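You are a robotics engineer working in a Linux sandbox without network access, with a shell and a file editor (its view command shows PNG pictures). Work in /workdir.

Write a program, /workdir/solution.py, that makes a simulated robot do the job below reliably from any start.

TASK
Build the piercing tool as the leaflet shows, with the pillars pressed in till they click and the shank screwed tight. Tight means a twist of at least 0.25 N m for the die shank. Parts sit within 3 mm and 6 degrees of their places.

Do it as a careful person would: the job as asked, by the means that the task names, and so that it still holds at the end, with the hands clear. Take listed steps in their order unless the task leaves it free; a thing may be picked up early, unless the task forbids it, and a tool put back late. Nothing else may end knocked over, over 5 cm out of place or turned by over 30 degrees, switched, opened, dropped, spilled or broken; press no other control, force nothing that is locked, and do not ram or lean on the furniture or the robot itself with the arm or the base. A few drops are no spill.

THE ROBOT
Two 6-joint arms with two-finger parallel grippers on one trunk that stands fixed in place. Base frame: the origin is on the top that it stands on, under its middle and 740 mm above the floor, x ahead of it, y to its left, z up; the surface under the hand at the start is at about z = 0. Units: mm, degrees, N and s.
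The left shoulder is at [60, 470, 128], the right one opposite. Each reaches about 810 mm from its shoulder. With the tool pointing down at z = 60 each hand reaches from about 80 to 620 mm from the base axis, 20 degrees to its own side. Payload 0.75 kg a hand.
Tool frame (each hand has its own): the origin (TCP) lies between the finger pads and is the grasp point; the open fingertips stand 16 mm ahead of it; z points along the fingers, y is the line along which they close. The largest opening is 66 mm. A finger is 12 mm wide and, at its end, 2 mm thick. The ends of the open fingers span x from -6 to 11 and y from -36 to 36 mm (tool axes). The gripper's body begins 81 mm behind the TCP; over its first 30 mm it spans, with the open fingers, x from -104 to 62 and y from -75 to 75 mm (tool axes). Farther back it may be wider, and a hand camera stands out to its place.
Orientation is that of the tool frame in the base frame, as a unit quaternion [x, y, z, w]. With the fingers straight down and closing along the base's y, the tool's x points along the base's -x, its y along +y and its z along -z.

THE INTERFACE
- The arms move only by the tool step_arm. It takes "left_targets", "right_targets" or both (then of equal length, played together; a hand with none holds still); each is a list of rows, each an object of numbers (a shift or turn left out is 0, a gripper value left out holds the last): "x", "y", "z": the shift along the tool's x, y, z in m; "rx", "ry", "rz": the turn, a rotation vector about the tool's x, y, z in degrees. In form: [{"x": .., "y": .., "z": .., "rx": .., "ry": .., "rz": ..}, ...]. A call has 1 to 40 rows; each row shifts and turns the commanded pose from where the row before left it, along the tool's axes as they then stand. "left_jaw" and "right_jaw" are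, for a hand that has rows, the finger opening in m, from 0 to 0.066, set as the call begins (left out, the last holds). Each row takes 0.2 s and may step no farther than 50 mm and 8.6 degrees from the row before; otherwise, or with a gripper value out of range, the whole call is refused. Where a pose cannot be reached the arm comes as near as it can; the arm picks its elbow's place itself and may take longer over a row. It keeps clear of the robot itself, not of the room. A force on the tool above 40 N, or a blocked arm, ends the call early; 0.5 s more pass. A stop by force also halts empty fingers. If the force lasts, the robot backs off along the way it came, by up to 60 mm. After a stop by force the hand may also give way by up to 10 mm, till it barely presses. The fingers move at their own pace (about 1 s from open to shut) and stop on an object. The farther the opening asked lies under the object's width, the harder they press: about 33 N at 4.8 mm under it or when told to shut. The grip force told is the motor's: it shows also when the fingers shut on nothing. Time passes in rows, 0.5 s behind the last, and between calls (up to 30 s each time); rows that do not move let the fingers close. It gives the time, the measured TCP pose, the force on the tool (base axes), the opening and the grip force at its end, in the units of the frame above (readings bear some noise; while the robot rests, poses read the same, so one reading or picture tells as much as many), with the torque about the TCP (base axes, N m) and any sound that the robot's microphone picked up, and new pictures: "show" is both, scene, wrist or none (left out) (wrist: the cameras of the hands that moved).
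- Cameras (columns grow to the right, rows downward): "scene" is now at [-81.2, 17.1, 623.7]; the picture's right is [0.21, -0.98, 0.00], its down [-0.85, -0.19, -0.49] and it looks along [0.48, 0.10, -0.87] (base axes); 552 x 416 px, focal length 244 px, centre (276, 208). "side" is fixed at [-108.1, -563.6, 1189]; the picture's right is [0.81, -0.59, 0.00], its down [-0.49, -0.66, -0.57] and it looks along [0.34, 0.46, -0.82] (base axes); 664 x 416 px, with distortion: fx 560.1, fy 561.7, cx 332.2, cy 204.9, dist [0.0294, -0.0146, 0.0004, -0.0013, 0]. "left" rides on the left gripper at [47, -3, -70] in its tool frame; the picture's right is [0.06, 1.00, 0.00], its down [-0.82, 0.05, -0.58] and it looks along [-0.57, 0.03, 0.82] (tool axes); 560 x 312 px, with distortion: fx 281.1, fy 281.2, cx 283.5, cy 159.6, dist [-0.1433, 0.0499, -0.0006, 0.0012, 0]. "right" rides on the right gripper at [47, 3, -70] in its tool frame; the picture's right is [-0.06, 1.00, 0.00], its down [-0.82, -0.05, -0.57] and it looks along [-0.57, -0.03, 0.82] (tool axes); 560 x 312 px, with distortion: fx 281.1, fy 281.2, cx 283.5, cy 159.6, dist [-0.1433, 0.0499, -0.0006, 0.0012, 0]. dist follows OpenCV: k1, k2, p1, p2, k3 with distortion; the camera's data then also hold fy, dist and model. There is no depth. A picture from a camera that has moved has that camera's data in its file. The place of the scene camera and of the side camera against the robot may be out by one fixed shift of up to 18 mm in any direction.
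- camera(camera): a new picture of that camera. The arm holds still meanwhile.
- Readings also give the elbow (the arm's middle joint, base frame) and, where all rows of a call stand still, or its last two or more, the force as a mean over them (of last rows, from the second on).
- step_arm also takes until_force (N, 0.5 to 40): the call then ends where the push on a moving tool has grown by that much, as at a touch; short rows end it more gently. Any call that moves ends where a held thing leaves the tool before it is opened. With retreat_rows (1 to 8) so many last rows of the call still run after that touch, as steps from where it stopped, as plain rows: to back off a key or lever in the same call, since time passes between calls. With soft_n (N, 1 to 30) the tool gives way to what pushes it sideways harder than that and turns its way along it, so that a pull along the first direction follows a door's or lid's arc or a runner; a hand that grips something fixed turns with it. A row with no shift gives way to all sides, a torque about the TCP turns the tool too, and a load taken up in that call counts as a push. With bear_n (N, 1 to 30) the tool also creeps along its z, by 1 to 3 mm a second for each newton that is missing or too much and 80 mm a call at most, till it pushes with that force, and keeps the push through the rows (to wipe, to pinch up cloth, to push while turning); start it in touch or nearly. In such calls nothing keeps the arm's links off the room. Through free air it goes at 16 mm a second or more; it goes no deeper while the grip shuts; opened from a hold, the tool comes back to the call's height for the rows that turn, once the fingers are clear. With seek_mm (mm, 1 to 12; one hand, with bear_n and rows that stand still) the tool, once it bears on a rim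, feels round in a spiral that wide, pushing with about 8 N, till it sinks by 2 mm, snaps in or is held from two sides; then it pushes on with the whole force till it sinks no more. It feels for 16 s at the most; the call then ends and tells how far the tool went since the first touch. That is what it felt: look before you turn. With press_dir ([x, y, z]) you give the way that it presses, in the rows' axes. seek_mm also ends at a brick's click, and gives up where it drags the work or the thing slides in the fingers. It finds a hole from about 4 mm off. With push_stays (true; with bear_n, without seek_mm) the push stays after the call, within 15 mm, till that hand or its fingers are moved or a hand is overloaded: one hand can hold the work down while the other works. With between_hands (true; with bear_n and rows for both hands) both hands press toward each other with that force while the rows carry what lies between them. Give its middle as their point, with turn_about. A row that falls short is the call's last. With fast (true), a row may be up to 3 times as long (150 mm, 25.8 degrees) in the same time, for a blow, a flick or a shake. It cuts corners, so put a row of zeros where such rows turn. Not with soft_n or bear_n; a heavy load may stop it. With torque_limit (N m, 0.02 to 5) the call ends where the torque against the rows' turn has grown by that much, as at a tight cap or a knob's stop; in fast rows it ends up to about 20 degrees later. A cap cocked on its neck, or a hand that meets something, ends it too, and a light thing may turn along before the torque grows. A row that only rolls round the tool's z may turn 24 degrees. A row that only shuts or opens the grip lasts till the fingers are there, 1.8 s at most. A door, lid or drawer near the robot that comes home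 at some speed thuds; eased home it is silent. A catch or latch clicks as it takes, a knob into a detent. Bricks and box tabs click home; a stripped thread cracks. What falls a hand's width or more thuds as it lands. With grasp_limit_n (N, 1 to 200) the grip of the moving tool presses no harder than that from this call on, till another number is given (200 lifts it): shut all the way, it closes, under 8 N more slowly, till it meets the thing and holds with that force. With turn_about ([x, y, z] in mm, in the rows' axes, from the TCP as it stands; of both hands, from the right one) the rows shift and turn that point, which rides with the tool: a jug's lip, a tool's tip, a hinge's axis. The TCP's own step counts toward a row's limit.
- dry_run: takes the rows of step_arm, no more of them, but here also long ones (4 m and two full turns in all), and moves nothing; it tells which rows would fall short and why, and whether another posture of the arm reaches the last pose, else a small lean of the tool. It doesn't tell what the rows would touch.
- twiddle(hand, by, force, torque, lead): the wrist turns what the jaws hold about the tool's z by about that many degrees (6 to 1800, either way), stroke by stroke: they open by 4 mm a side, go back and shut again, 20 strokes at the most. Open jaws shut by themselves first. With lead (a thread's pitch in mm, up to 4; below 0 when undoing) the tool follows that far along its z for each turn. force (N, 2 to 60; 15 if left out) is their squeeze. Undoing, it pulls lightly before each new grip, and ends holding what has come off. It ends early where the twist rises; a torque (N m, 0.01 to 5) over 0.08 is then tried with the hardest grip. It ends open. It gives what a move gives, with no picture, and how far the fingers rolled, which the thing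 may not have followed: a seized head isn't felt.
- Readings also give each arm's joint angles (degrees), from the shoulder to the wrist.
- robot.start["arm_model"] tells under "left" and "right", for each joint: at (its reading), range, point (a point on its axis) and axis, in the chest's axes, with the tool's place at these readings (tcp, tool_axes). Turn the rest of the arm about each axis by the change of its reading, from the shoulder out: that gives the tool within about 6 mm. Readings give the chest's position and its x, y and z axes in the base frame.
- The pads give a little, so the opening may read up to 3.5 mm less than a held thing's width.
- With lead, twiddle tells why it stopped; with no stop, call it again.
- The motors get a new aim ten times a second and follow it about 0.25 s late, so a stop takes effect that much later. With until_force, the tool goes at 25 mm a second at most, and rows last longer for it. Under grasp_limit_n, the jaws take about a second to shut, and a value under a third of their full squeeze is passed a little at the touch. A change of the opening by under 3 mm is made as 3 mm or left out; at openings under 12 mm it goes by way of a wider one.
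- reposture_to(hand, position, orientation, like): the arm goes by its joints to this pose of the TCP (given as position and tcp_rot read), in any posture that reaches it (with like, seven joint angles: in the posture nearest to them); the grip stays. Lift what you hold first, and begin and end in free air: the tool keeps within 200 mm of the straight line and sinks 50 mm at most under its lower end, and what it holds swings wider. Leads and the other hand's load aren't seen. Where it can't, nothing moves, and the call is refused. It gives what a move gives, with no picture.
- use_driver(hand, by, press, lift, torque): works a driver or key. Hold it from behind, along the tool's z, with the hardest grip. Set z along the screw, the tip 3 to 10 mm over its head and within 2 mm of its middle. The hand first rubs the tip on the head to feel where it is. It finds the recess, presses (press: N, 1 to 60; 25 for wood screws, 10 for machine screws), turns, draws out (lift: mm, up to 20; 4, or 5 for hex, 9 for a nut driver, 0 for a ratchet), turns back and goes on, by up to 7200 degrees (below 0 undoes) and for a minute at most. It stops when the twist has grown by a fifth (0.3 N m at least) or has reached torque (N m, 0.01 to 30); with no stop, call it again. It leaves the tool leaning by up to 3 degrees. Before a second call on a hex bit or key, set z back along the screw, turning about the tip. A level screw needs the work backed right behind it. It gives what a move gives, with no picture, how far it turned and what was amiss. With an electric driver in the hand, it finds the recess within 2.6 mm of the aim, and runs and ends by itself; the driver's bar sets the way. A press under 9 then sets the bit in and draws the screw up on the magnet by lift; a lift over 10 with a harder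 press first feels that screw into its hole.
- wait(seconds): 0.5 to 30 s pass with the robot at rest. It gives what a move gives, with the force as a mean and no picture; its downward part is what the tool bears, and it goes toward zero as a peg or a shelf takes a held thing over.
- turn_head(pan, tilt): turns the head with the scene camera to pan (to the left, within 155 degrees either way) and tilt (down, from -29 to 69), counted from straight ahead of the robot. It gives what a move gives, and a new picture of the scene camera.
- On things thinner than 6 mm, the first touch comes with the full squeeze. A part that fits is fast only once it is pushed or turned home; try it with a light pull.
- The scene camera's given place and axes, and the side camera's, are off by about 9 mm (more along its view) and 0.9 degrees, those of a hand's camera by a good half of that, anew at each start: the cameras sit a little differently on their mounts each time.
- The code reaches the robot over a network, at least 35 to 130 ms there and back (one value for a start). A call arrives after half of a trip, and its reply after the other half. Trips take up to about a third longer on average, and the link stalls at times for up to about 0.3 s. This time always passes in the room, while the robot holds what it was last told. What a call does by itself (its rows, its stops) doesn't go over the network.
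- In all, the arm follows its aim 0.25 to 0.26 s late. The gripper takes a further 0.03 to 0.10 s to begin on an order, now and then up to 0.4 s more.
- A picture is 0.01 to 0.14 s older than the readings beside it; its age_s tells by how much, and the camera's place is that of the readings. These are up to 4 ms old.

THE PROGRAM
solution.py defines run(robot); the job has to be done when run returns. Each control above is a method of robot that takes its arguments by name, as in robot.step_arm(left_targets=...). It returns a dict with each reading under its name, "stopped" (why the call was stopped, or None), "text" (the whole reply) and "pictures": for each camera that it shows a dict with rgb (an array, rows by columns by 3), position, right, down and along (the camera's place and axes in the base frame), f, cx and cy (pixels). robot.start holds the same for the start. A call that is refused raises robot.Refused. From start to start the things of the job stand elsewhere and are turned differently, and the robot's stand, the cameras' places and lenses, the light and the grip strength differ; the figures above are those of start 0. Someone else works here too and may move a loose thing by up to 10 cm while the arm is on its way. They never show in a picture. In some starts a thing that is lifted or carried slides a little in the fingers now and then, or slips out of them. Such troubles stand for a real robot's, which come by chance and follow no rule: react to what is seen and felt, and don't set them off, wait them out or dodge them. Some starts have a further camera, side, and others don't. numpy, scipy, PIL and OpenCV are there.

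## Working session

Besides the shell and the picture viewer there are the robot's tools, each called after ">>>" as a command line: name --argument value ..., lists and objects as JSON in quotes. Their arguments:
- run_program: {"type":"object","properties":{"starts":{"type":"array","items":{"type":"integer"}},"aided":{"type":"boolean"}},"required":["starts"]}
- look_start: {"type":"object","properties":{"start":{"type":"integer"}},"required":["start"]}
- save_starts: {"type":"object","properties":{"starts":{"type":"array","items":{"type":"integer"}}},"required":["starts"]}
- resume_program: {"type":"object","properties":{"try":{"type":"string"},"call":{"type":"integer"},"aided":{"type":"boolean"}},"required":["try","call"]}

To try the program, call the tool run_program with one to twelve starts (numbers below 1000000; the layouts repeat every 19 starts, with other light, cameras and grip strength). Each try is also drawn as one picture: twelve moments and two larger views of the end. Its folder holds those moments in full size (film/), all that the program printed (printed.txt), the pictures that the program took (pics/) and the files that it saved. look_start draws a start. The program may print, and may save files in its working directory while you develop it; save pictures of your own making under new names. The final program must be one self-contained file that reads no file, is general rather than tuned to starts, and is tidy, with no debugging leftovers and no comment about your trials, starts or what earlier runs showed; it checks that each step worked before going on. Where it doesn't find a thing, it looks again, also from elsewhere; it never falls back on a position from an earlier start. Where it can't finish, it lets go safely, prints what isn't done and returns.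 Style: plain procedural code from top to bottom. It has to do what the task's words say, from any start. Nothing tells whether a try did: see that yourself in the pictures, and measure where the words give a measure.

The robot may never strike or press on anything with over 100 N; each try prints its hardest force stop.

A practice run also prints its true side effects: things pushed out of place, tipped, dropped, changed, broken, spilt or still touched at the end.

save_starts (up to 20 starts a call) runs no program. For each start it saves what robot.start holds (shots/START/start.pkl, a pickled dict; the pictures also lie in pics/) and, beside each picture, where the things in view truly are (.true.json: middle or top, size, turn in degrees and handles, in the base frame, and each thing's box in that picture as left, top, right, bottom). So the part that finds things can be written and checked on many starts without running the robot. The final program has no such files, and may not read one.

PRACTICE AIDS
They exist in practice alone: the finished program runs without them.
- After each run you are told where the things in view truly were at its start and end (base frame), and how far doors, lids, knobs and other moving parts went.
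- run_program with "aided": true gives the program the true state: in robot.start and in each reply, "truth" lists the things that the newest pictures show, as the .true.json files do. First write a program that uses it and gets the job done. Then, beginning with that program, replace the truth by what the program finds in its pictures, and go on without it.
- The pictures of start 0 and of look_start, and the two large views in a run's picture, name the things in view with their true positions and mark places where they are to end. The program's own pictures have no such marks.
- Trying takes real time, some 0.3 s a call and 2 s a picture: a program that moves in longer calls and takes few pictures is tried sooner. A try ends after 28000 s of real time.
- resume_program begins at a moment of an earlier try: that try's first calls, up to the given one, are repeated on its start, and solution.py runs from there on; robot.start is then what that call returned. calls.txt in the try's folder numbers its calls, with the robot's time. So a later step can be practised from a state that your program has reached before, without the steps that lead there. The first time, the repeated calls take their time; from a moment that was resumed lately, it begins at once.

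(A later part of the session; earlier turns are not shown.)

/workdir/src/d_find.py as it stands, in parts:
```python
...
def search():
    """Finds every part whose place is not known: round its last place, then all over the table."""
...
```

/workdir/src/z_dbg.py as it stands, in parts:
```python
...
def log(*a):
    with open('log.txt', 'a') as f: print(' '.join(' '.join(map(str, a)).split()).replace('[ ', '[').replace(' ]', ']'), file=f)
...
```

>>> run_program --starts '[107,108,109,110,111,112,113,114,115,116,117,118]' --aided true

```text
start 107: the program ran to its end; ended at 5224 s after 2453 calls; force stops 0; side effects: none; picture: runs/023_start107/film.png
truly, at the start (base frame, mm): die shoe middle [355.0, 27.0, 12.0], turned 24.0 degrees; die block middle [267.0, 344.0, 8.0], turned -67.0 degrees; stripper bridge middle [415.0, 257.0, 9.0], turned -161.0 degrees; punch plate middle [158.0, -36.0, 17.0], turned -88.0 degrees; dowel pin middle [405.0, -108.0, 31.0], turned -79.0 degrees; die button middle [507.0, 62.0, 11.0], turned 48.0 degrees; die spring middle [388.0, 167.0, 20.0], turned 160.0 degrees; pillar bush middle [479.0, -234.0, 12.0], turned 7.0 degrees; piercing punch middle [508.0, -27.0, 19.0], turned -177.0 degrees; dowel pin middle [414.0, -153.0, 31.0], turned -79.0 degrees; die button middle [232.0, 169.0, 11.0], turned 107.0 degrees; die spring middle [449.0, 378.0, 20.0], turned 2.0 degrees; pillar bush middle [238.0, -88.0, 12.0], turned -156.0 degrees; piercing punch middle [406.0, -225.0, 19.0], turned -138.0 degrees; die shank middle [288.0, 195.0, 21.0], turned 5.0 degrees; guide pillar middle [452.0, -99.0, 56.0], turned -79.0 degrees
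truly, at the end (base frame, mm): die shoe middle [353.0, 27.0, 12.0], turned 24.0 degrees; die block middle [352.0, 26.0, 32.0], turned 24.0 degrees; stripper bridge middle [353.0, 25.0, 49.0], turned -156.0 degrees; punch plate middle [351.0, 27.0, 87.0], turned 24.0 degrees; dowel pin middle [328.0, 2.0, 35.0], turned -10.0 degrees; die button middle [339.0, 20.0, 35.0], turned -5.0 degrees; pillar bush middle [294.0, 1.0, 76.0], turned 12.0 degrees; piercing punch middle [365.0, 33.0, 71.0], turned 174.0 degrees; dowel pin middle [377.0, 50.0, 35.0], turned -57.0 degrees; die button middle [366.0, 32.0, 35.0], turned 86.0 degrees; die spring middle [293.0, 1.0, 44.0], turned -127.0 degrees; pillar bush middle [411.0, 52.0, 76.0], turned -146.0 degrees; die shank middle [351.0, 29.0, 111.0], turned -18.0 degrees; guide pillar middle [294.0, 1.0, 54.0], turned -126.0 degrees; guide pillar middle [411.0, 52.0, 54.0], turned -99.0 degrees; lamination pack middle [398.0, -424.0, 46.0], turned -90.0 degrees
Stopped because the shank is nowhere to be seen. Not fitted: shank.

start 108: the program ran to its end; ended at 1680 s after 804 calls; force stops 0; side effects: none; picture: runs/023_start108/film.png
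truly, at the start (base frame, mm): die shoe middle [409.0, 41.0, 12.0], turned 74.0 degrees; die block middle [204.0, 234.0, 8.0], turned 142.0 degrees; stripper bridge middle [340.0, 227.0, 9.0], turned -128.0 degrees; punch plate middle [145.0, 89.0, 17.0], turned -168.0 degrees; dowel pin middle [347.0, -136.0, 31.0], turned -89.0 degrees; die button middle [470.0, -196.0, 11.0], turned -2.0 degrees; die spring middle [317.0, 373.0, 20.0], turned 30.0 degrees; pillar bush middle [168.0, 7.0, 12.0], turned -74.0 degrees; piercing punch middle [464.0, -115.0, 19.0], turned -164.0 degrees; dowel pin middle [348.0, -182.0, 31.0], turned -89.0 degrees; die button middle [182.0, -100.0, 11.0], turned 140.0 degrees; die spring middle [448.0, 335.0, 20.0], turned 19.0 degrees; pillar bush middle [238.0, -27.0, 12.0], turned -178.0 degrees; piercing punch middle [191.0, -158.0, 19.0], turned 141.0 degrees; die shank middle [433.0, 245.0, 21.0], turned 3.0 degrees; guide pillar middle [395.0, -134.0, 56.0], turned -89.0 degrees
truly, at the end (base frame, mm): die shoe middle [409.0, 41.0, 12.0], turned 74.0 degrees; die block middle [408.0, 41.0, 32.0], turned 75.0 degrees; stripper bridge middle [408.0, 41.0, 49.0], turned -106.0 degrees; punch plate middle [408.0, 42.0, 90.0], turned 74.0 degrees; dowel pin middle [412.0, 7.0, 35.0], turned -49.0 degrees; die button middle [412.0, 56.0, 35.0], turned 133.0 degrees; die spring middle [425.0, 102.0, 44.0], turned -48.0 degrees; pillar bush middle [391.0, -21.0, 76.0], turned -104.0 degrees; piercing punch middle [464.0, -115.0, 19.0], turned -164.0 degrees; dowel pin middle [405.0, 75.0, 35.0], turned -90.0 degrees; die button middle [405.0, 27.0, 36.0], turned -180.0 degrees; die spring middle [391.0, -22.0, 44.0], turned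 -56.0 degrees; pillar bush middle [426.0, 102.0, 76.0], turned -151.0 degrees; piercing punch middle [191.0, -158.0, 19.0], turned 141.0 degrees; die shank middle [433.0, 245.0, 21.0], turned 3.0 degrees; guide pillar middle [426.0, 102.0, 54.0], turned -91.0 degrees
Stopped because the left hand cannot reach. Not fitted: plate, punch, shank.

start 109: the program ran to its end; ended at 2195 s after 1039 calls; force stops 0; side effects: none; picture: runs/023_start109/film.png
truly, at the start (base frame, mm): die shoe middle [129.0, -179.0, 12.0], turned 108.0 degrees; die block middle [197.0, 234.0, 8.0], turned 97.0 degrees; stripper bridge middle [372.0, 243.0, 9.0], turned -118.0 degrees; punch plate middle [249.0, 112.0, 17.0], turned 0.0 degrees; dowel pin middle [401.0, -148.0, 31.0], turned -71.0 degrees; die button middle [468.0, -42.0, 11.0], turned 48.0 degrees; die spring middle [356.0, 31.0, 20.0], turned -66.0 degrees; pillar bush middle [233.0, -29.0, 12.0], turned 6.0 degrees; piercing punch middle [154.0, 17.0, 19.0], turned 95.0 degrees; dowel pin middle [416.0, -191.0, 31.0], turned -71.0 degrees; die button middle [358.0, -74.0, 11.0], turned 116.0 degrees; die spring middle [282.0, 215.0, 20.0], turned -29.0 degrees; pillar bush middle [239.0, -254.0, 12.0], turned -32.0 degrees; piercing punch middle [287.0, -97.0, 19.0], turned 44.0 degrees; die shank middle [448.0, 53.0, 21.0], turned 71.0 degrees; guide pillar middle [446.0, -132.0, 56.0], turned -71.0 degrees
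truly, at the end (base frame, mm): die shoe middle [129.0, -179.0, 12.0], turned 108.0 degrees; die block middle [129.0, -179.0, 32.0], turned 107.0 degrees; stripper bridge middle [129.0, -179.0, 49.0], turned -72.0 degrees; punch plate middle [130.0, -179.0, 86.0], turned -72.0 degrees; dowel pin middle [108.0, -152.0, 35.0], turned -28.0 degrees; die button middle [124.0, -165.0, 35.0], turned 165.0 degrees; die spring middle [148.0, -240.0, 44.0], turned -13.0 degrees; pillar bush middle [110.0, -118.0, 76.0], turned 7.0 degrees; piercing punch middle [125.0, -165.0, 70.0], turned 110.0 degrees; dowel pin middle [150.0, -206.0, 35.0], turned -39.0 degrees; die button middle [133.0, -194.0, 35.0], turned -177.0 degrees; die spring middle [110.0, -118.0, 44.0], turned -57.0 degrees; pillar bush middle [148.0, -240.0, 76.0], turned 1.0 degrees; piercing punch middle [134.0, -194.0, 70.0], turned 71.0 degrees; die shank middle [130.0, -179.0, 110.0], turned 83.0 degrees; guide pillar middle [109.0, -118.0, 54.0], turned -41.0 degrees

start 110: the program ran to its end; ended at 1684 s after 785 calls; force stops 0; side effects: none; picture: runs/023_start110/film.png
truly, at the start (base frame, mm): die shoe middle [340.0, 13.0, 12.0], turned -89.0 degrees; die block middle [257.0, 230.0, 8.0], turned 68.0 degrees; stripper bridge middle [347.0, 217.0, 9.0], turned -86.0 degrees; punch plate middle [141.0, -18.0, 17.0], turned 55.0 degrees; dowel pin middle [375.0, -126.0, 31.0], turned -95.0 degrees; die button middle [411.0, 191.0, 11.0], turned -94.0 degrees; die spring middle [127.0, 225.0, 20.0], turned 131.0 degrees; pillar bush middle [196.0, -156.0, 12.0], turned 37.0 degrees; piercing punch middle [251.0, -105.0, 19.0], turned 30.0 degrees; dowel pin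 middle [371.0, -172.0, 31.0], turned -95.0 degrees; die button middle [479.0, -62.0, 11.0], turned -174.0 degrees; die spring middle [387.0, 340.0, 20.0], turned -71.0 degrees; pillar bush middle [464.0, 22.0, 12.0], turned -92.0 degrees; piercing punch middle [392.0, -276.0, 19.0], turned -140.0 degrees; die shank middle [147.0, 139.0, 21.0], turned -56.0 degrees; guide pillar middle [423.0, -130.0, 56.0], turned -95.0 degrees
truly, at the end (base frame, mm): die shoe middle [340.0, 13.0, 12.0], turned -89.0 degrees; die block middle [339.0, 12.0, 32.0], turned 91.0 degrees; stripper bridge middle [340.0, 12.0, 49.0], turned -90.0 degrees; punch plate middle [339.0, 13.0, 86.0], turned 91.0 degrees; dowel pin middle [352.0, -19.0, 35.0], turned -56.0 degrees; die button middle [340.0, -3.0, 36.0], turned -83.0 degrees; die spring middle [340.0, 76.0, 44.0], turned 131.0 degrees; pillar bush middle [341.0, -51.0, 76.0], turned 20.0 degrees; piercing punch middle [339.0, -2.0, 70.0], turned 45.0 degrees; dowel pin middle [327.0, 45.0, 35.0], turned -56.0 degrees; die button middle [340.0, 27.0, 35.0], turned -134.0 degrees; die spring middle [341.0, -51.0, 44.0], turned -147.0 degrees; pillar bush middle [339.0, 77.0, 76.0], turned -107.0 degrees; piercing punch middle [339.0, 28.0, 70.0], turned -78.0 degrees; die shank middle [339.0, 13.0, 110.0], turned -36.0 degrees; guide pillar middle [341.0, -51.0, 54.0], turned -73.0 degrees

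start 111: the program ran to its end; ended at 2052 s after 948 calls; force stops 0; side effects: none; picture: runs/023_start111/film.png
truly, at the start (base frame, mm): die shoe middle [323.0, 63.0, 12.0], turned -96.0 degrees; die block middle [215.0, 190.0, 8.0], turned -100.0 degrees; stripper bridge middle [285.0, 350.0, 9.0], turned 47.0 degrees; punch plate middle [162.0, 1.0, 17.0], turned 74.0 degrees; dowel pin middle [381.0, -137.0, 31.0], turned -90.0 degrees; die button middle [140.0, 124.0, 11.0], turned 179.0 degrees; die spring middle [424.0, 257.0, 20.0], turned 2.0 degrees; pillar bush middle [357.0, -270.0, 12.0], turned -98.0 degrees; piercing punch middle [274.0, -266.0, 19.0], turned -63.0 degrees; dowel pin middle [381.0, -183.0, 31.0], turned -90.0 degrees; die button middle [413.0, -33.0, 11.0], turned -109.0 degrees; die spring middle [162.0, 311.0, 20.0], turned 127.0 degrees; pillar bush middle [244.0, -144.0, 12.0], turned -126.0 degrees; piercing punch middle [203.0, -249.0, 19.0], turned 42.0 degrees; die shank middle [338.0, 237.0, 21.0], turned -147.0 degrees; guide pillar middle [429.0, -137.0, 56.0], turned -90.0 degrees
truly, at the end (base frame, mm): die shoe middle [322.0, 62.0, 12.0], turned -96.0 degrees; die block middle [322.0, 62.0, 32.0], turned -96.0 degrees; stripper bridge middle [322.0, 61.0, 49.0], turned -96.0 degrees; punch plate middle [322.0, 62.0, 86.0], turned 84.0 degrees; dowel pin middle [313.0, 95.0, 35.0], turned -83.0 degrees; die button middle [324.0, 77.0, 36.0], turned 176.0 degrees; die spring middle [329.0, 126.0, 44.0], turned -44.0 degrees; pillar bush middle [316.0, -1.0, 76.0], turned -79.0 degrees; piercing punch middle [323.0, 73.0, 98.0], turned -14.0 degrees; dowel pin middle [331.0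, 29.0, 35.0], turned -39.0 degrees; die button middle [320.0, 47.0, 35.0], turned -39.0 degrees; die spring middle [317.0, -2.0, 44.0], turned 99.0 degrees; pillar bush middle [329.0, 126.0, 76.0], turned -102.0 degrees; piercing punch middle [320.0, 47.0, 70.0], turned 59.0 degrees; die shank middle [338.0, 237.0, 21.0], turned -147.0 degrees; guide pillar middle [316.0, -1.0, 54.0], turned -80.0 degrees
Stopped because the punch does not show where it was. Not fitted: punch, shank.

start 112: the program ran to its end; ended at 2694 s after 1132 calls; force stops 2, the hardest at 43 N; side effects: none; picture: runs/023_start112/film.png
truly, at the start (base frame, mm): die shoe middle [339.0, 82.0, 12.0], turned -112.0 degrees; die block middle [366.0, 434.0, 8.0], turned -51.0 degrees; stripper bridge middle [344.0, 254.0, 9.0], turned -61.0 degrees; punch plate middle [124.0, 137.0, 17.0], turned -161.0 degrees; dowel pin middle [338.0, -124.0, 31.0], turned -89.0 degrees; die button middle [172.0, -45.0, 11.0], turned 116.0 degrees; die spring middle [257.0, 235.0, 20.0], turned 159.0 degrees; pillar bush middle [117.0, -209.0, 12.0], turned -3.0 degrees; piercing punch middle [467.0, -48.0, 19.0], turned -68.0 degrees; dowel pin middle [339.0, -170.0, 31.0], turned -89.0 degrees; die button middle [193.0, 16.0, 11.0], turned -40.0 degrees; die spring middle [199.0, 234.0, 20.0], turned 3.0 degrees; pillar bush middle [446.0, -274.0, 12.0], turned -29.0 degrees; piercing punch middle [135.0, 28.0, 19.0], turned 123.0 degrees; die shank middle [79.0, 232.0, 21.0], turned 68.0 degrees; guide pillar middle [386.0, -123.0, 56.0], turned -89.0 degrees
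truly, at the end (base frame, mm): die shoe middle [340.0, 82.0, 12.0], turned -112.0 degrees; die block middle [340.0, 82.0, 32.0], turned -112.0 degrees; stripper bridge middle [341.0, 82.0, 49.0], turned -112.0 degrees; punch plate middle [339.0, 83.0, 87.0], turned -112.0 degrees; dowel pin middle [340.0, 48.0, 35.0], turned -79.0 degrees; die button middle [345.0, 96.0, 35.0], turned 113.0 degrees; die spring middle [364.0, 142.0, 44.0], turned 118.0 degrees; pillar bush middle [364.0, 142.0, 76.0], turned 23.0 degrees; piercing punch middle [334.0, 69.0, 71.0], turned -33.0 degrees; dowel pin middle [341.0, 116.0, 35.0], turned -90.0 degrees; die button middle [334.0, 69.0, 35.0], turned -63.0 degrees; die spring middle [316.0, 22.0, 44.0], turned -63.0 degrees; pillar bush middle [316.0, 23.0, 76.0], turned -10.0 degrees; piercing punch middle [346.0, 97.0, 71.0], turned 102.0 degrees; die shank middle [338.0, 84.0, 111.0], turned 59.0 degrees; guide pillar middle [316.0, 23.0, 54.0], turned -96.0 degrees
Stopped because the shank does not show where it was. Not fitted: shank.

start 113: the program ran to its end; ended at 1253 s after 592 calls; force stops 0; side effects: none; picture: runs/023_start113/film.png
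truly, at the start (base frame, mm): die shoe middle [362.0, 53.0, 12.0], turned -66.0 degrees; die block middle [105.0, 102.0, 8.0], turned -15.0 degrees; stripper bridge middle [177.0, 356.0, 9.0], turned 88.0 degrees; punch plate middle [236.0, -163.0, 17.0], turned 99.0 degrees; dowel pin middle [396.0, -114.0, 31.0], turned -96.0 degrees; die button middle [434.0, -258.0, 11.0], turned 107.0 degrees; die spring middle [457.0, 215.0, 20.0], turned 52.0 degrees; pillar bush middle [391.0, 225.0, 12.0], turned -121.0 degrees; piercing punch middle [330.0, -251.0, 19.0], turned 140.0 degrees; dowel pin middle [391.0, -159.0, 31.0], turned -96.0 degrees; die button middle [325.0, -319.0, 11.0], turned -155.0 degrees; die spring middle [317.0, 309.0, 20.0], turned -98.0 degrees; pillar bush middle [223.0, 132.0, 12.0], turned -67.0 degrees; piercing punch middle [163.0, -156.0, 19.0], turned -57.0 degrees; die shank middle [192.0, -19.0, 21.0], turned 179.0 degrees; guide pillar middle [444.0, -119.0, 56.0], turned -96.0 degrees
truly, at the end (base frame, mm): die shoe middle [362.0, 53.0, 12.0], turned -66.0 degrees; die block middle [362.0, 54.0, 32.0], turned -66.0 degrees; stripper bridge middle [177.0, 356.0, 9.0], turned 88.0 degrees; punch plate middle [236.0, -163.0, 17.0], turned 99.0 degrees; dowel pin middle [338.0, 78.0, 35.0], turned 126.0 degrees; die button middle [66.0, 91.0, 8.0], turned -118.0 degrees; die spring middle [457.0, 215.0, 20.0], turned 52.0 degrees; pillar bush middle [391.0, 225.0, 12.0], turned -121.0 degrees; piercing punch middle [330.0, -251.0, 19.0], turned 140.0 degrees; dowel pin middle [385.0, 29.0, 35.0], turned -37.0 degrees; die button middle [367.0, 40.0, 35.0], turned -103.0 degrees; die spring middle [317.0, 309.0, 20.0],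 turned -98.0 degrees; pillar bush middle [223.0, 132.0, 12.0], turned -67.0 degrees; piercing punch middle [163.0, -156.0, 19.0], turned -57.0 degrees; die shank middle [192.0, -19.0, 21.0], turned 179.0 degrees; guide pillar middle [444.0, -119.0, 56.0], turned -96.0 degrees
Stopped because the left arm was stopped on its way. Not fitted: button, bridge, pillar, spring, bush, plate, punch, shank.

start 114: the program ran to its end; ended at 2235 s after 1029 calls; force stops 0; side effects: none; picture: runs/023_start114/film.png
truly, at the start (base frame, mm): die shoe middle [358.0, 71.0, 12.0], turned -94.0 degrees; die block middle [142.0, 210.0, 8.0], turned -36.0 degrees; stripper bridge middle [462.0, 282.0, 9.0], turned -111.0 degrees; punch plate middle [204.0, -118.0, 17.0], turned 91.0 degrees; dowel pin middle [354.0, -63.0, 31.0], turned -93.0 degrees; die button middle [375.0, 265.0, 11.0], turned -149.0 degrees; die spring middle [250.0, 112.0, 20.0], turned -110.0 degrees; pillar bush middle [469.0, -263.0, 12.0], turned 47.0 degrees; piercing punch middle [259.0, -99.0, 19.0], turned 97.0 degrees; dowel pin middle [352.0, -109.0, 31.0], turned -93.0 degrees; die button middle [402.0, -205.0, 11.0], turned -166.0 degrees; die spring middle [238.0, 202.0, 20.0], turned 84.0 degrees; pillar bush middle [483.0, 6.0, 12.0], turned 105.0 degrees; piercing punch middle [499.0, 104.0, 19.0], turned -38.0 degrees; die shank middle [228.0, 466.0, 21.0], turned -21.0 degrees; guide pillar middle [402.0, -65.0, 56.0], turned -93.0 degrees
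truly, at the end (base frame, mm): die shoe middle [358.0, 71.0, 12.0], turned -95.0 degrees; die block middle [358.0, 71.0, 32.0], turned -94.0 degrees; stripper bridge middle [358.0, 72.0, 49.0], turned -94.0 degrees; punch plate middle [357.0, 72.0, 86.0], turned 85.0 degrees; die button middle [357.0, 56.0, 35.0], turned -153.0 degrees; die spring middle [352.0, 7.0, 44.0], turned -145.0 degrees; pillar bush middle [352.0, 7.0, 76.0], turned 160.0 degrees; piercing punch middle [359.0, 87.0, 70.0], turned 78.0 degrees; die button middle [358.0, 87.0, 35.0], turned -49.0 degrees; die spring middle [363.0, 135.0, 44.0], turned 49.0 degrees; pillar bush middle [363.0, 135.0, 76.0], turned 99.0 degrees; die shank middle [357.0, 72.0, 110.0], turned -99.0 degrees; guide pillar middle [363.0, 135.0, 54.0], turned -65.0 degrees; guide pillar middle [353.0, 7.0, 54.0], turned -108.0 degrees; lamination pack middle [394.0, -375.0, 46.0], turned -90.0 degrees; brass nut middle [333.0, -420.0, 8.0], turned -90.0 degrees

start 115: the program ran to its end; ended at 752 s after 292 calls; force stops 0; side effects: none; picture: runs/023_start115/film.png
truly, at the start (base frame, mm): die shoe middle [346.0, 1.0, 12.0], turned -88.0 degrees; die block middle [161.0, 123.0, 8.0], turned -164.0 degrees; stripper bridge middle [225.0, 262.0, 9.0], turned -165.0 degrees; punch plate middle [166.0, -123.0, 17.0], turned 11.0 degrees; dowel pin middle [423.0, -127.0, 31.0], turned -90.0 degrees; die button middle [517.0, 290.0, 11.0], turned -136.0 degrees; die spring middle [353.0, 234.0, 20.0], turned 152.0 degrees; pillar bush middle [492.0, -2.0, 12.0], turned 127.0 degrees; piercing punch middle [278.0, -115.0, 19.0], turned 3.0 degrees; dowel pin middle [423.0, -173.0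, 31.0], turned -90.0 degrees; die button middle [322.0, 187.0, 11.0], turned -76.0 degrees; die spring middle [444.0, 284.0, 20.0], turned -63.0 degrees; pillar bush middle [339.0, -286.0, 12.0], turned 162.0 degrees; piercing punch middle [317.0, -199.0, 19.0], turned -150.0 degrees; die shank middle [263.0, 413.0, 21.0], turned -102.0 degrees; guide pillar middle [471.0, -127.0, 56.0], turned -90.0 degrees
truly, at the end (base frame, mm): die shoe middle [346.0, 1.0, 12.0], turned -88.0 degrees; die block middle [161.0, 123.0, 8.0], turned -164.0 degrees; stripper bridge middle [225.0, 262.0, 9.0], turned -165.0 degrees; punch plate middle [166.0, -123.0, 17.0], turned 11.0 degrees; dowel pin middle [359.0, -30.0, 35.0], turned -54.0 degrees; die button middle [517.0, 290.0, 11.0], turned -136.0 degrees; die spring middle [353.0, 234.0, 20.0], turned 152.0 degrees; pillar bush middle [492.0, -2.0, 12.0], turned 127.0 degrees; piercing punch middle [278.0, -115.0, 19.0], turned 3.0 degrees; dowel pin middle [334.0, -27.0, 29.0], turned 150.0 degrees; die button middle [322.0, 187.0, 11.0], turned -76.0 degrees; die spring middle [444.0, 284.0, 20.0], turned -63.0 degrees; pillar bush middle [339.0, -286.0, 12.0], turned 162.0 degrees; piercing punch middle [317.0, -199.0, 19.0], turned -150.0 degrees; die shank middle [263.0, 413.0, 21.0], turned -102.0 degrees; guide pillar middle [471.0, -127.0, 56.0], turned -90.0 degrees
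Stopped because no hand can take the dowel to its place. Not fitted: dowel, block, button, bridge, pillar, spring, bush, plate, punch, shank.

start 116: the program ran to its end; ended at 1705 s after 788 calls; force stops 0; side effects: none; picture: runs/023_start116/film.png
truly, at the start (base frame, mm): die shoe middle [352.0, 25.0, 12.0], turned -88.0 degrees; die block middle [490.0, 417.0, 8.0], turned -34.0 degrees; stripper bridge middle [449.0, 169.0, 9.0], turned 179.0 degrees; punch plate middle [282.0, 228.0, 17.0], turned -91.0 degrees; dowel pin middle [449.0, -132.0, 31.0], turned -89.0 degrees; die button middle [430.0, 5.0, 11.0], turned 126.0 degrees; die spring middle [239.0, 15.0, 20.0], turned -92.0 degrees; pillar bush middle [444.0, 67.0, 12.0], turned -59.0 degrees; piercing punch middle [438.0, -251.0, 19.0], turned 36.0 degrees; dowel pin middle [450.0, -178.0, 31.0], turned -89.0 degrees; die button middle [493.0, -11.0, 11.0], turned -33.0 degrees; die spring middle [389.0, 344.0, 20.0], turned 3.0 degrees; pillar bush middle [169.0, -13.0, 12.0], turned 168.0 degrees; piercing punch middle [344.0, -215.0, 19.0], turned 69.0 degrees; die shank middle [360.0, 229.0, 21.0], turned 107.0 degrees; guide pillar middle [497.0, -131.0, 56.0], turned -89.0 degrees
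truly, at the end (base frame, mm): die shoe middle [352.0, 25.0, 12.0], turned -88.0 degrees; die block middle [352.0, 24.0, 32.0], turned -88.0 degrees; stripper bridge middle [352.0, 25.0, 49.0], turned 92.0 degrees; punch plate middle [351.0, 25.0, 86.0], turned -89.0 degrees; dowel pin middle [365.0, -7.0, 35.0], turned -57.0 degrees; die button middle [352.0, 10.0, 35.0], turned 138.0 degrees; die spring middle [354.0, -40.0, 44.0], turned -90.0 degrees; pillar bush middle [350.0, 88.0, 76.0], turned -74.0 degrees; piercing punch middle [351.0, 40.0, 70.0], turned 83.0 degrees; dowel pin middle [339.0, 56.0, 35.0], turned -63.0 degrees; die button middle [351.0, 39.0, 35.0], turned 44.0 degrees; die spring middle [350.0, 88.0, 44.0], turned -57.0 degrees; pillar bush middle [353.0, -39.0, 76.0], turned 137.0 degrees; piercing punch middle [352.0, 10.0, 70.0], turned 102.0 degrees; die shank middle [351.0, 25.0, 110.0], turned 84.0 degrees; guide pillar middle [354.0, -39.0, 54.0], turned -73.0 degrees

start 117: the program ran to its end; ended at 3210 s after 1614 calls; force stops 0; side effects: none; picture: runs/023_start117/film.png
truly, at the start (base frame, mm): die shoe middle [330.0, 207.0, 12.0], turned -98.0 degrees; die block middle [502.0, 522.0, 8.0], turned -68.0 degrees; stripper bridge middle [211.0, 371.0, 9.0], turned 177.0 degrees; punch plate middle [92.0, 159.0, 17.0], turned 139.0 degrees; dowel pin middle [395.0, 70.0, 31.0], turned -91.0 degrees; die button middle [388.0, -27.0, 11.0], turned 58.0 degrees; die spring middle [306.0, 422.0, 20.0], turned 160.0 degrees; pillar bush middle [469.0, 171.0, 12.0], turned 89.0 degrees; piercing punch middle [320.0, -31.0, 19.0], turned 158.0 degrees; dowel pin middle [395.0, 24.0, 31.0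], turned -91.0 degrees; die button middle [491.0, 306.0, 11.0], turned 103.0 degrees; die spring middle [382.0, 520.0, 20.0], turned 169.0 degrees; pillar bush middle [131.0, 291.0, 12.0], turned 172.0 degrees; piercing punch middle [506.0, 263.0, 19.0], turned 58.0 degrees; die shank middle [435.0, 384.0, 21.0], turned 86.0 degrees; guide pillar middle [443.0, 70.0, 56.0], turned -91.0 degrees
truly, at the end (base frame, mm): die shoe middle [330.0, 207.0, 12.0], turned -98.0 degrees; die block middle [329.0, 208.0, 32.0], turned -98.0 degrees; stripper bridge middle [328.0, 208.0, 49.0], turned 82.0 degrees; punch plate middle [330.0, 207.0, 87.0], turned 82.0 degrees; dowel pin middle [322.0, 240.0, 35.0], turned -155.0 degrees; die button middle [327.0, 193.0, 35.0], turned 50.0 degrees; die spring middle [338.0, 270.0, 44.0], turned 84.0 degrees; pillar bush middle [339.0, 270.0, 76.0], turned 81.0 degrees; piercing punch middle [320.0, -31.0, 19.0], turned 158.0 degrees; dowel pin middle [336.0, 174.0, 35.0], turned -155.0 degrees; die button middle [331.0, 223.0, 35.0], turned 124.0 degrees; die spring middle [321.0, 143.0, 44.0], turned 53.0 degrees; pillar bush middle [320.0, 144.0, 76.0], turned -176.0 degrees; piercing punch middle [506.0, 263.0, 19.0], turned 58.0 degrees; die shank middle [435.0, 384.0, 21.0], turned 86.0 degrees; guide pillar middle [339.0, 270.0, 54.0], turned -129.0 degrees
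Stopped because the plate does not sit. Not fitted: plate, punch, shank.

start 118: the program ran to its end; ended at 4086 s after 1550 calls; force stops 4, the hardest at 44 N; side effects: none; picture: runs/023_start118/film.png
truly, at the start (base frame, mm): die shoe middle [359.0, 74.0, 12.0], turned -92.0 degrees; die block middle [215.0, 290.0, 8.0], turned -34.0 degrees; stripper bridge middle [398.0, 355.0, 9.0], turned -43.0 degrees; punch plate middle [152.0, 24.0, 17.0], turned 161.0 degrees; dowel pin middle [385.0, -84.0, 31.0], turned -98.0 degrees; die button middle [151.0, 103.0, 11.0], turned -36.0 degrees; die spring middle [417.0, 225.0, 20.0], turned -20.0 degrees; pillar bush middle [487.0, -4.0, 12.0], turned -126.0 degrees; piercing punch middle [354.0, 282.0, 19.0], turned -83.0 degrees; dowel pin middle [379.0, -130.0, 31.0], turned -98.0 degrees; die button middle [438.0, 67.0, 11.0], turned 71.0 degrees; die spring middle [485.0, 62.0, 20.0], turned 160.0 degrees; pillar bush middle [270.0, -218.0, 12.0], turned -71.0 degrees; piercing punch middle [195.0, -78.0, 19.0], turned 178.0 degrees; die shank middle [373.0, 450.0, 21.0], turned 163.0 degrees; guide pillar middle [432.0, -90.0, 56.0], turned -98.0 degrees
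truly, at the end (base frame, mm): die shoe middle [352.0, 79.0, 12.0], turned -98.0 degrees; die block middle [353.0, 79.0, 32.0], turned -98.0 degrees; stripper bridge middle [353.0, 79.0, 49.0], turned -99.0 degrees; punch plate middle [353.0, 80.0, 86.0], turned 82.0 degrees; dowel pin middle [345.0, 112.0, 35.0], turned -111.0 degrees; die button middle [351.0, 64.0, 37.0], turned 2.0 degrees; die spring middle [361.0, 142.0, 44.0], turned -89.0 degrees; pillar bush middle [361.0, 142.0, 76.0], turned -143.0 degrees; piercing punch middle [350.0, 65.0, 70.0], turned -157.0 degrees; dowel pin middle [360.0, 45.0, 35.0], turned -65.0 degrees; die spring middle [342.0, 15.0, 44.0], turned 133.0 degrees; pillar bush middle [343.0, 16.0, 76.0], turned -53.0 degrees; piercing punch middle [355.0, 94.0, 70.0], turned 170.0 degrees; die shank middle [353.0, 80.0, 110.0], turned 81.0 degrees; guide pillar middle [361.0, 142.0, 54.0], turned -83.0 degrees; guide pillar middle [343.0, 15.0, 54.0], turned -83.0 degrees
Stopped because no hand can take the shank to its place. Not fitted: shank.
```

```bash
cd /workdir; cat > dev/sum.py <<'EOF'
import sys, glob, re
for d in sorted(glob.glob('/workdir/runs/%s*' % sys.argv[1])):
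    out = []; L = open(d + '/log.txt').read().split('\n'); n = 0; last = 0
    for l in L:
        w = l.split()
        if not w: continue
        if w[0].isdigit(): n = int(w[0])
        if w[0] == '====':
            if out and n - last > 60: out.append('<%d>' % (n - last))
            out.append(w[1][:3] + ('>' if 'relay' in w else '') + ('@%d' % n if len(sys.argv) > 2 else '')); last = n
        elif w[0] == 'TROUBLE': out.append('[%d %s]' % (n, ' '.join(w[2:]).replace('does not', 'not').replace(' where it was', '').replace(' to its place', '')[:26]))
        elif w[0] == 'FORGET': out.append('F:' + w[1][:3])
        elif w[0] == 'DOUBT': out.append('D:' + w[1][:3])
        elif w[0] == 'pressed': out.append('P' if 'snap' in l else 'p')
        elif w[0] == 'SHOE': out.append('SHOE')
        elif w[0] == '!' and 'left the tool' in l: out.append('LEFT%s' % w[1])
        elif w[0] == '!' and 'force' in l and "'stopped'" in l: out.append('FORCE%s' % w[1])
        elif w[0] == '!' and 'thud' in l: out.append('THUD%s' % w[1])
    print(d.split('start')[1], ' '.join(out))
EOF
python dev/sum.py 023
```

```text
107 dow dow blo but but [298 button not go on] <136> but bri pil P pil P spr spr bus bus pla p p [802 plate not sit] <191> pla p p [967 plate not sit] <165> pla p p [1131 plate not sit] <164> pla p p [1314 plate not sit] <183> pla p p [1481 plate not sit] <167> pla p p [1651 plate not sit] <170> pla p pun pun sha LEFT1914 LEFT1957 SHOE SHOE [1967 shank not show] SHOE D:sha LEFT1985 LEFT2003 LEFT2044 LEFT2062 SHOE [2072 shank not show] SHOE D:sha LEFT2089 LEFT2109 LEFT2128 LEFT2168 [2178 shank not show] D:sha LEFT2196 [2207 shank not show] D:sha LEFT2224 [2238 shank not show] D:sha LEFT2254 SHOE [2269 shank not show] SHOE D:sha F:sha [2452 shank is nowhere to be see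]
108 dow p dow blo but but> but bri pil P pil> pil P spr spr bus bus pla LEFT545 [546 left arm was stopped on it] F:pla pla [557 plate not show] D:pla F:pla pla [612 left hand cannot reach] D:pla pla [660 left hand cannot reach] D:pla pla [704 left hand cannot reach] D:pla pla [758 left hand cannot reach] D:pla pla [800 left hand cannot reach]
109 dow dow blo> blo [129 right hand has no free way] blo [152 right hand has no free way] blo [176 right hand has no free way] blo [199 right hand has no free way] blo [221 right hand has no free way] blo but p but [316 button not show] D:but F:but but bri pil P pil P spr spr bus bus pla> pla p p [829 plate not sit] <173> pla pun pun sha
110 dow dow p blo but p p <104> but <65> bri pil P pil P spr spr bus bus pla pun pun sha
111 dow dow blo but <132> but bri pil P pil P spr spr bus bus pla p p [748 plate not sit] <171> pla pun pun [865 right hand cannot reach] D:pun pun [882 punch not show] D:pun pun [895 punch not show] D:pun pun [908 punch not show] D:pun pun [921 punch not show] D:pun pun [934 punch not show] D:pun pun [947 punch not show]
112 dow dow blo but but bri LEFT208 [209 left arm was stopped on it] F:bri bri [222 bridge not show] D:bri F:bri bri pil P pil> pil P spr spr bus bus> bus pla pun pun sha LEFT748 FORCE764 LEFT803 LEFT816 LEFT833 FORCE849 LEFT868 LEFT885 LEFT902 LEFT920 LEFT938 LEFT959 [973 shank not get tight] LEFT987 LEFT1004 LEFT1024 LEFT1044 LEFT1062 LEFT1079 [1089 shank not show] D:sha [1100 shank not show] D:sha [1108 shank not show] D:sha [1116 shank not show] D:sha [1124 shank not show] D:sha [1131 shank not show]
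113 dow dow p p [138 dowel not sit] <70> dow p p [200 dowel not sit] <62> dow p p [279 dowel not sit] <79> dow [287 dowel not show] D:dow dow [297 dowel not show] D:dow dow p p [367 dowel not sit] <66> dow p p <71> blo but> but but> but LEFT551 [552 left arm was stopped on it] F:but but [569 button not show] D:but [573 left arm was stopped on it] D:but [577 left arm was stopped on it] D:but [581 left arm was stopped on it] D:but [585 left arm was stopped on it] D:but [589 left arm was stopped on it]
114 dow p dow blo but but> [180 button not show] D:but F:but but> but bri LEFT285 [286 left arm was stopped on it] F:bri bri pil P pil P spr spr bus bus pla [572 right hand cannot reach] D:pla pla p <198> pun pun <76> sha LEFT997
115 dow p [90 dowel not sit] dow [94 dowel not show] D:dow F:dow dow [223 right hand cannot reach] D:dow <119> dow [239 dowel not show] D:dow dow [252 dowel not show] D:dow dow [265 dowel not show] D:dow F:dow [289 hand can take the dowel]
116 dow dow p p <73> blo but but bri pil P pil P spr spr bus bus pla p <126> pun pun sha
117 dow dow blo but but bri pil P pil P spr spr bus bus pla p p [728 plate not sit] <292> pla p p [888 plate not sit] <160> pla p p [1047 plate not sit] <159> pla p p [1210 plate not sit] <163> pla p p [1377 plate not sit] <167> pla p p [1539 plate not sit] <162> pla p p [1611 plate not sit]
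118 dow dow p blo but p p <72> but bri pil P pil> pil P spr spr bus bus pla pun pun sha LEFT808 FORCE826 FORCE829 LEFT845 FORCE862 SHOE LEFT880 SHOE [892 shank not show] D:sha F:sha FORCE1020 [1021 right arm was stopped on i] [1142 right hand has no free way] [1258 right hand has no free way] [1438 shank is nowhere to be see] [1549 hand can take the shank] [1549 hand can take the shank]
```

```bash
cd /workdir; for d in runs/023_*; do echo $d $(stat -c %y $d/o00*.jpg | sort | head -1 | cut -c12-19) $(stat -c %y $d/log.txt | cut -c12-19) $(ls $d/o*.jpg | wc -l) $(tail -1 $d/calls.txt | cut -c1-30); done; python - <<'EOF'
import glob, os, numpy as np
d='/workdir/runs/023_start107'
T={int(l.split()[0]): float(l.split()[1]) for l in open(d+'/calls.txt') if l.split()[0].isdigit()}
F=sorted((int(f[-8:-4]), os.path.getmtime(f)) for f in glob.glob(d+'/o*.jpg'))
for n,t in F[::60]: print(n, T[n], round(t-F[0][1]))
EOF
du -sh runs
```

```text
runs/023_start107 13:04:12 16:51:50 643 2453 5223.7 s step_arm
runs/023_start108 13:04:14 14:02:23 239 804 1680.2 s step_arm
runs/023_start109 13:04:09 14:26:10 297 1039 2195.0 s step_arm
runs/023_start110 13:04:39 14:02:00 218 785 1684.4 s step_arm
runs/023_start111 13:04:41 14:18:31 277 948 2051.5 s step_arm
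runs/023_start112 13:04:15 14:56:51 274 1132 2693.7 s step_arm
runs/023_start113 13:04:25 13:32:46 157 592 1253.1 s step_arm
runs/023_start114 13:04:41 14:34:25 290 1029 2234.8 s step_arm
runs/023_start115 13:04:26 13:22:37 94 292 751.6 s step_arm
runs/023_start116 13:04:41 14:08:27 222 788 1704.9 s step_arm
runs/023_start117 13:04:21 15:46:38 449 1614 3209.6 s step_arm
runs/023_start118 13:04:26 14:58:42 518 1550 4085.7 s step_arm
6 15.3 0
183 396.1 743
405 801.1 1395
631 1271.8 2273
857 1699.9 4298
1069 2108.4 5748
1300 2563.8 7290
1531 3011.4 8857
1754 3464.9 10209
2183 4433.7 12774
2363 4949.4 13427
2.6G	runs
```

```bash
cd /workdir; cat > dev/lg.sh <<'EOF'
#!/bin/bash
# lg.sh RUN from to [width] [grep -v pattern]
python - "$@" <<'PY'
import sys, re
run, a, b = sys.argv[1], int(sys.argv[2]), int(sys.argv[3]); W = int(sys.argv[4]) if len(sys.argv) > 4 else 170; skip = sys.argv[5] if len(sys.argv) > 5 else None
n = 0
for l in open('/workdir/runs/%s/log.txt' % run):
    w = l.split()
    if w[0].isdigit(): n = int(w[0])
    elif w[0] in ('!', 'SNAP'): n = int(w[1])
    if a <= n <= b and not (skip and re.search(skip, l)): print(re.sub(r'(\d)\.(?=[ \]])', r'\1', l.rstrip())[:W])
PY
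EOF
chmod +x dev/lg.sh; dev/lg.sh 023_start108 540 547 200; echo; dev/lg.sh 023_start112 203 210 200; echo; dev/lg.sh 023_start113 546 553 200; echo; dev/lg.sh 023_start114 280 287 200
```

```text
540 LOOK l [0.4 -0.1 -0.3 0 -0 0] plate:0.70/1.7/1.2
541 l n4 [152 92 17] miss [0.1 0 -0.9] F [0 -0 1] w 66.0
543 l n6 [152 91 30] miss [1 0.1 0.4] F [0 -1 -9] w 49.7 push -1.0
544 LOOK l [-0 0 0 0 -0 0] err [1.8 0.7 0.7] z 13 tilt 0/0.2 yaw -62.0/-62.7 plate:0.73/3.8/0.4
! 545 step_arm {'stopped': 'stopped in row 17 (left hand): the held thing left the tool; the commanded pose is now the measured one', 'heard': 'thud'}
546 l n43 [193 63 176] miss [-92.9 -200 41.3] F [-1 0 -2] w 0.0
TROUBLE the left arm was stopped on its way
547 l n4 [193 58 192] miss [4.4 -2 8.5] F [-4 1 -2] w 0.0 push -1.0
FORGET plate [189 58 176] [([170.0, 66.0, 17.0], [0.0, 34.0], 0, 175.0)]
SNAP 547 plate

203 LOOK l [-0.1 -0.2 0.1 0 -0 -0] shoe:0.68/0.9/0.4 bridge:0.78/1.0/0.9
204 l n4 [350 249 19] miss [-0 -0 0.8] F [1 1 1] w 65.9
206 l n6 [349 248 32] miss [-0.6 -0.8 0.1] F [0 -1 -6] w 49.8 push -1.0
207 LOOK l [0.1 -0.1 0.1 0 0 0.1] err [322.8 121.6 -0.4] z 13 tilt 0/0.5 yaw 51.0/50.8 shoe:0.89/0.8/0.9 bridge:0.88/3.0/0.7 spring:0.88/1.1/0.5
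! 208 step_arm {'stopped': 'stopped in row 6 (left hand): the held thing left the tool; the commanded pose is now the measured one'}
209 l n22 [351 247 96] miss [-96.3 142.4 11] F [1 0 -1] w 0.0
TROUBLE the left arm was stopped on its way
210 l n4 [351 245 108] miss [1.2 -1.2 4.1] F [0 -0 -1] w 0.0 push -1.0
FORGET bridge [349 248 89] [([350.0, 255.0, 9.0], [0.0, 17.0], 0, -53.0)]

546 LOOK l [-0.1 0.1 -0.2 0 0 0] shank:0.96/0.7/0.5 button:0.77/0.8/0.7
547 l n4 [132 59 31] miss [-0.5 0.8 -0] F [-3 -0 1] w 29.9
549 l n6 [132 58 46] miss [0.5 -1.1 2.5] F [-1 -0 -2] w 14.7 push -1.0
550 LOOK l [-0.1 -0.1 0 0 -0 -0] err [194.2 419.8 -0.2] z 16 tilt 0/1.1 bush:0.66/1.2/0.3 button:0.77/2.4/1.6
! 551 step_arm {'stopped': 'stopped in row 8 (left hand): the held thing left the tool; the commanded pose is now the measured one'}
552 l n22 [137 54 130] miss [-35.2 -217.4 45.3] F [3 -0 1] w 0.0
TROUBLE the left arm was stopped on its way
553 l n4 [134 53 136] miss [0.1 -2.9 -2.5] F [-3 1 -1] w 0.0 push -1.0
FORGET button [133 56 105] [([66.0, 91.0, 8.0], [0.0, 16.0], 90, -118.0), ([367.0, 40.0, 35.0], [24.0, 46.0], 0, -103.0)]

280 l n4 [455 281 19] miss [0.2 0.4 0.9] F [0 0 2] w 66.0
282 l n6 [455 281 31] miss [-0.1 0.1 -1.6] F [0 -0 -5] w 49.6 push -1.0
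283 l n2 [456 281 32] miss [0.3 0.3 -0.4] F [-0 -0 -6] w 49.6 push -1.0
284 LOOK l [-0 0 0 -0 0 0] err [437.4 -178.8 0.4] z 13 tilt 0/0.6 yaw -17.0/-16.8 shoe:0.94/0.7/0.2 bridge:0.69/3.1/0.4
! 285 step_arm {'stopped': 'stopped in row 10 (left hand): the held thing left the tool; the commanded pose is now the measured one'}
286 l n20 [435 204 103] miss [-11.5 158.6 17.7] F [-2 0 -1] w 0.0
TROUBLE the left arm was stopped on its way
287 l n4 [438 201 116] miss [3.5 -0.3 5.4] F [2 -0 -0] w 0.0 push -1.0
FORGET bridge [439 204 97] [([450.0, 272.0, 9.0], [0.0, 17.0], 0, -95.0)]
```

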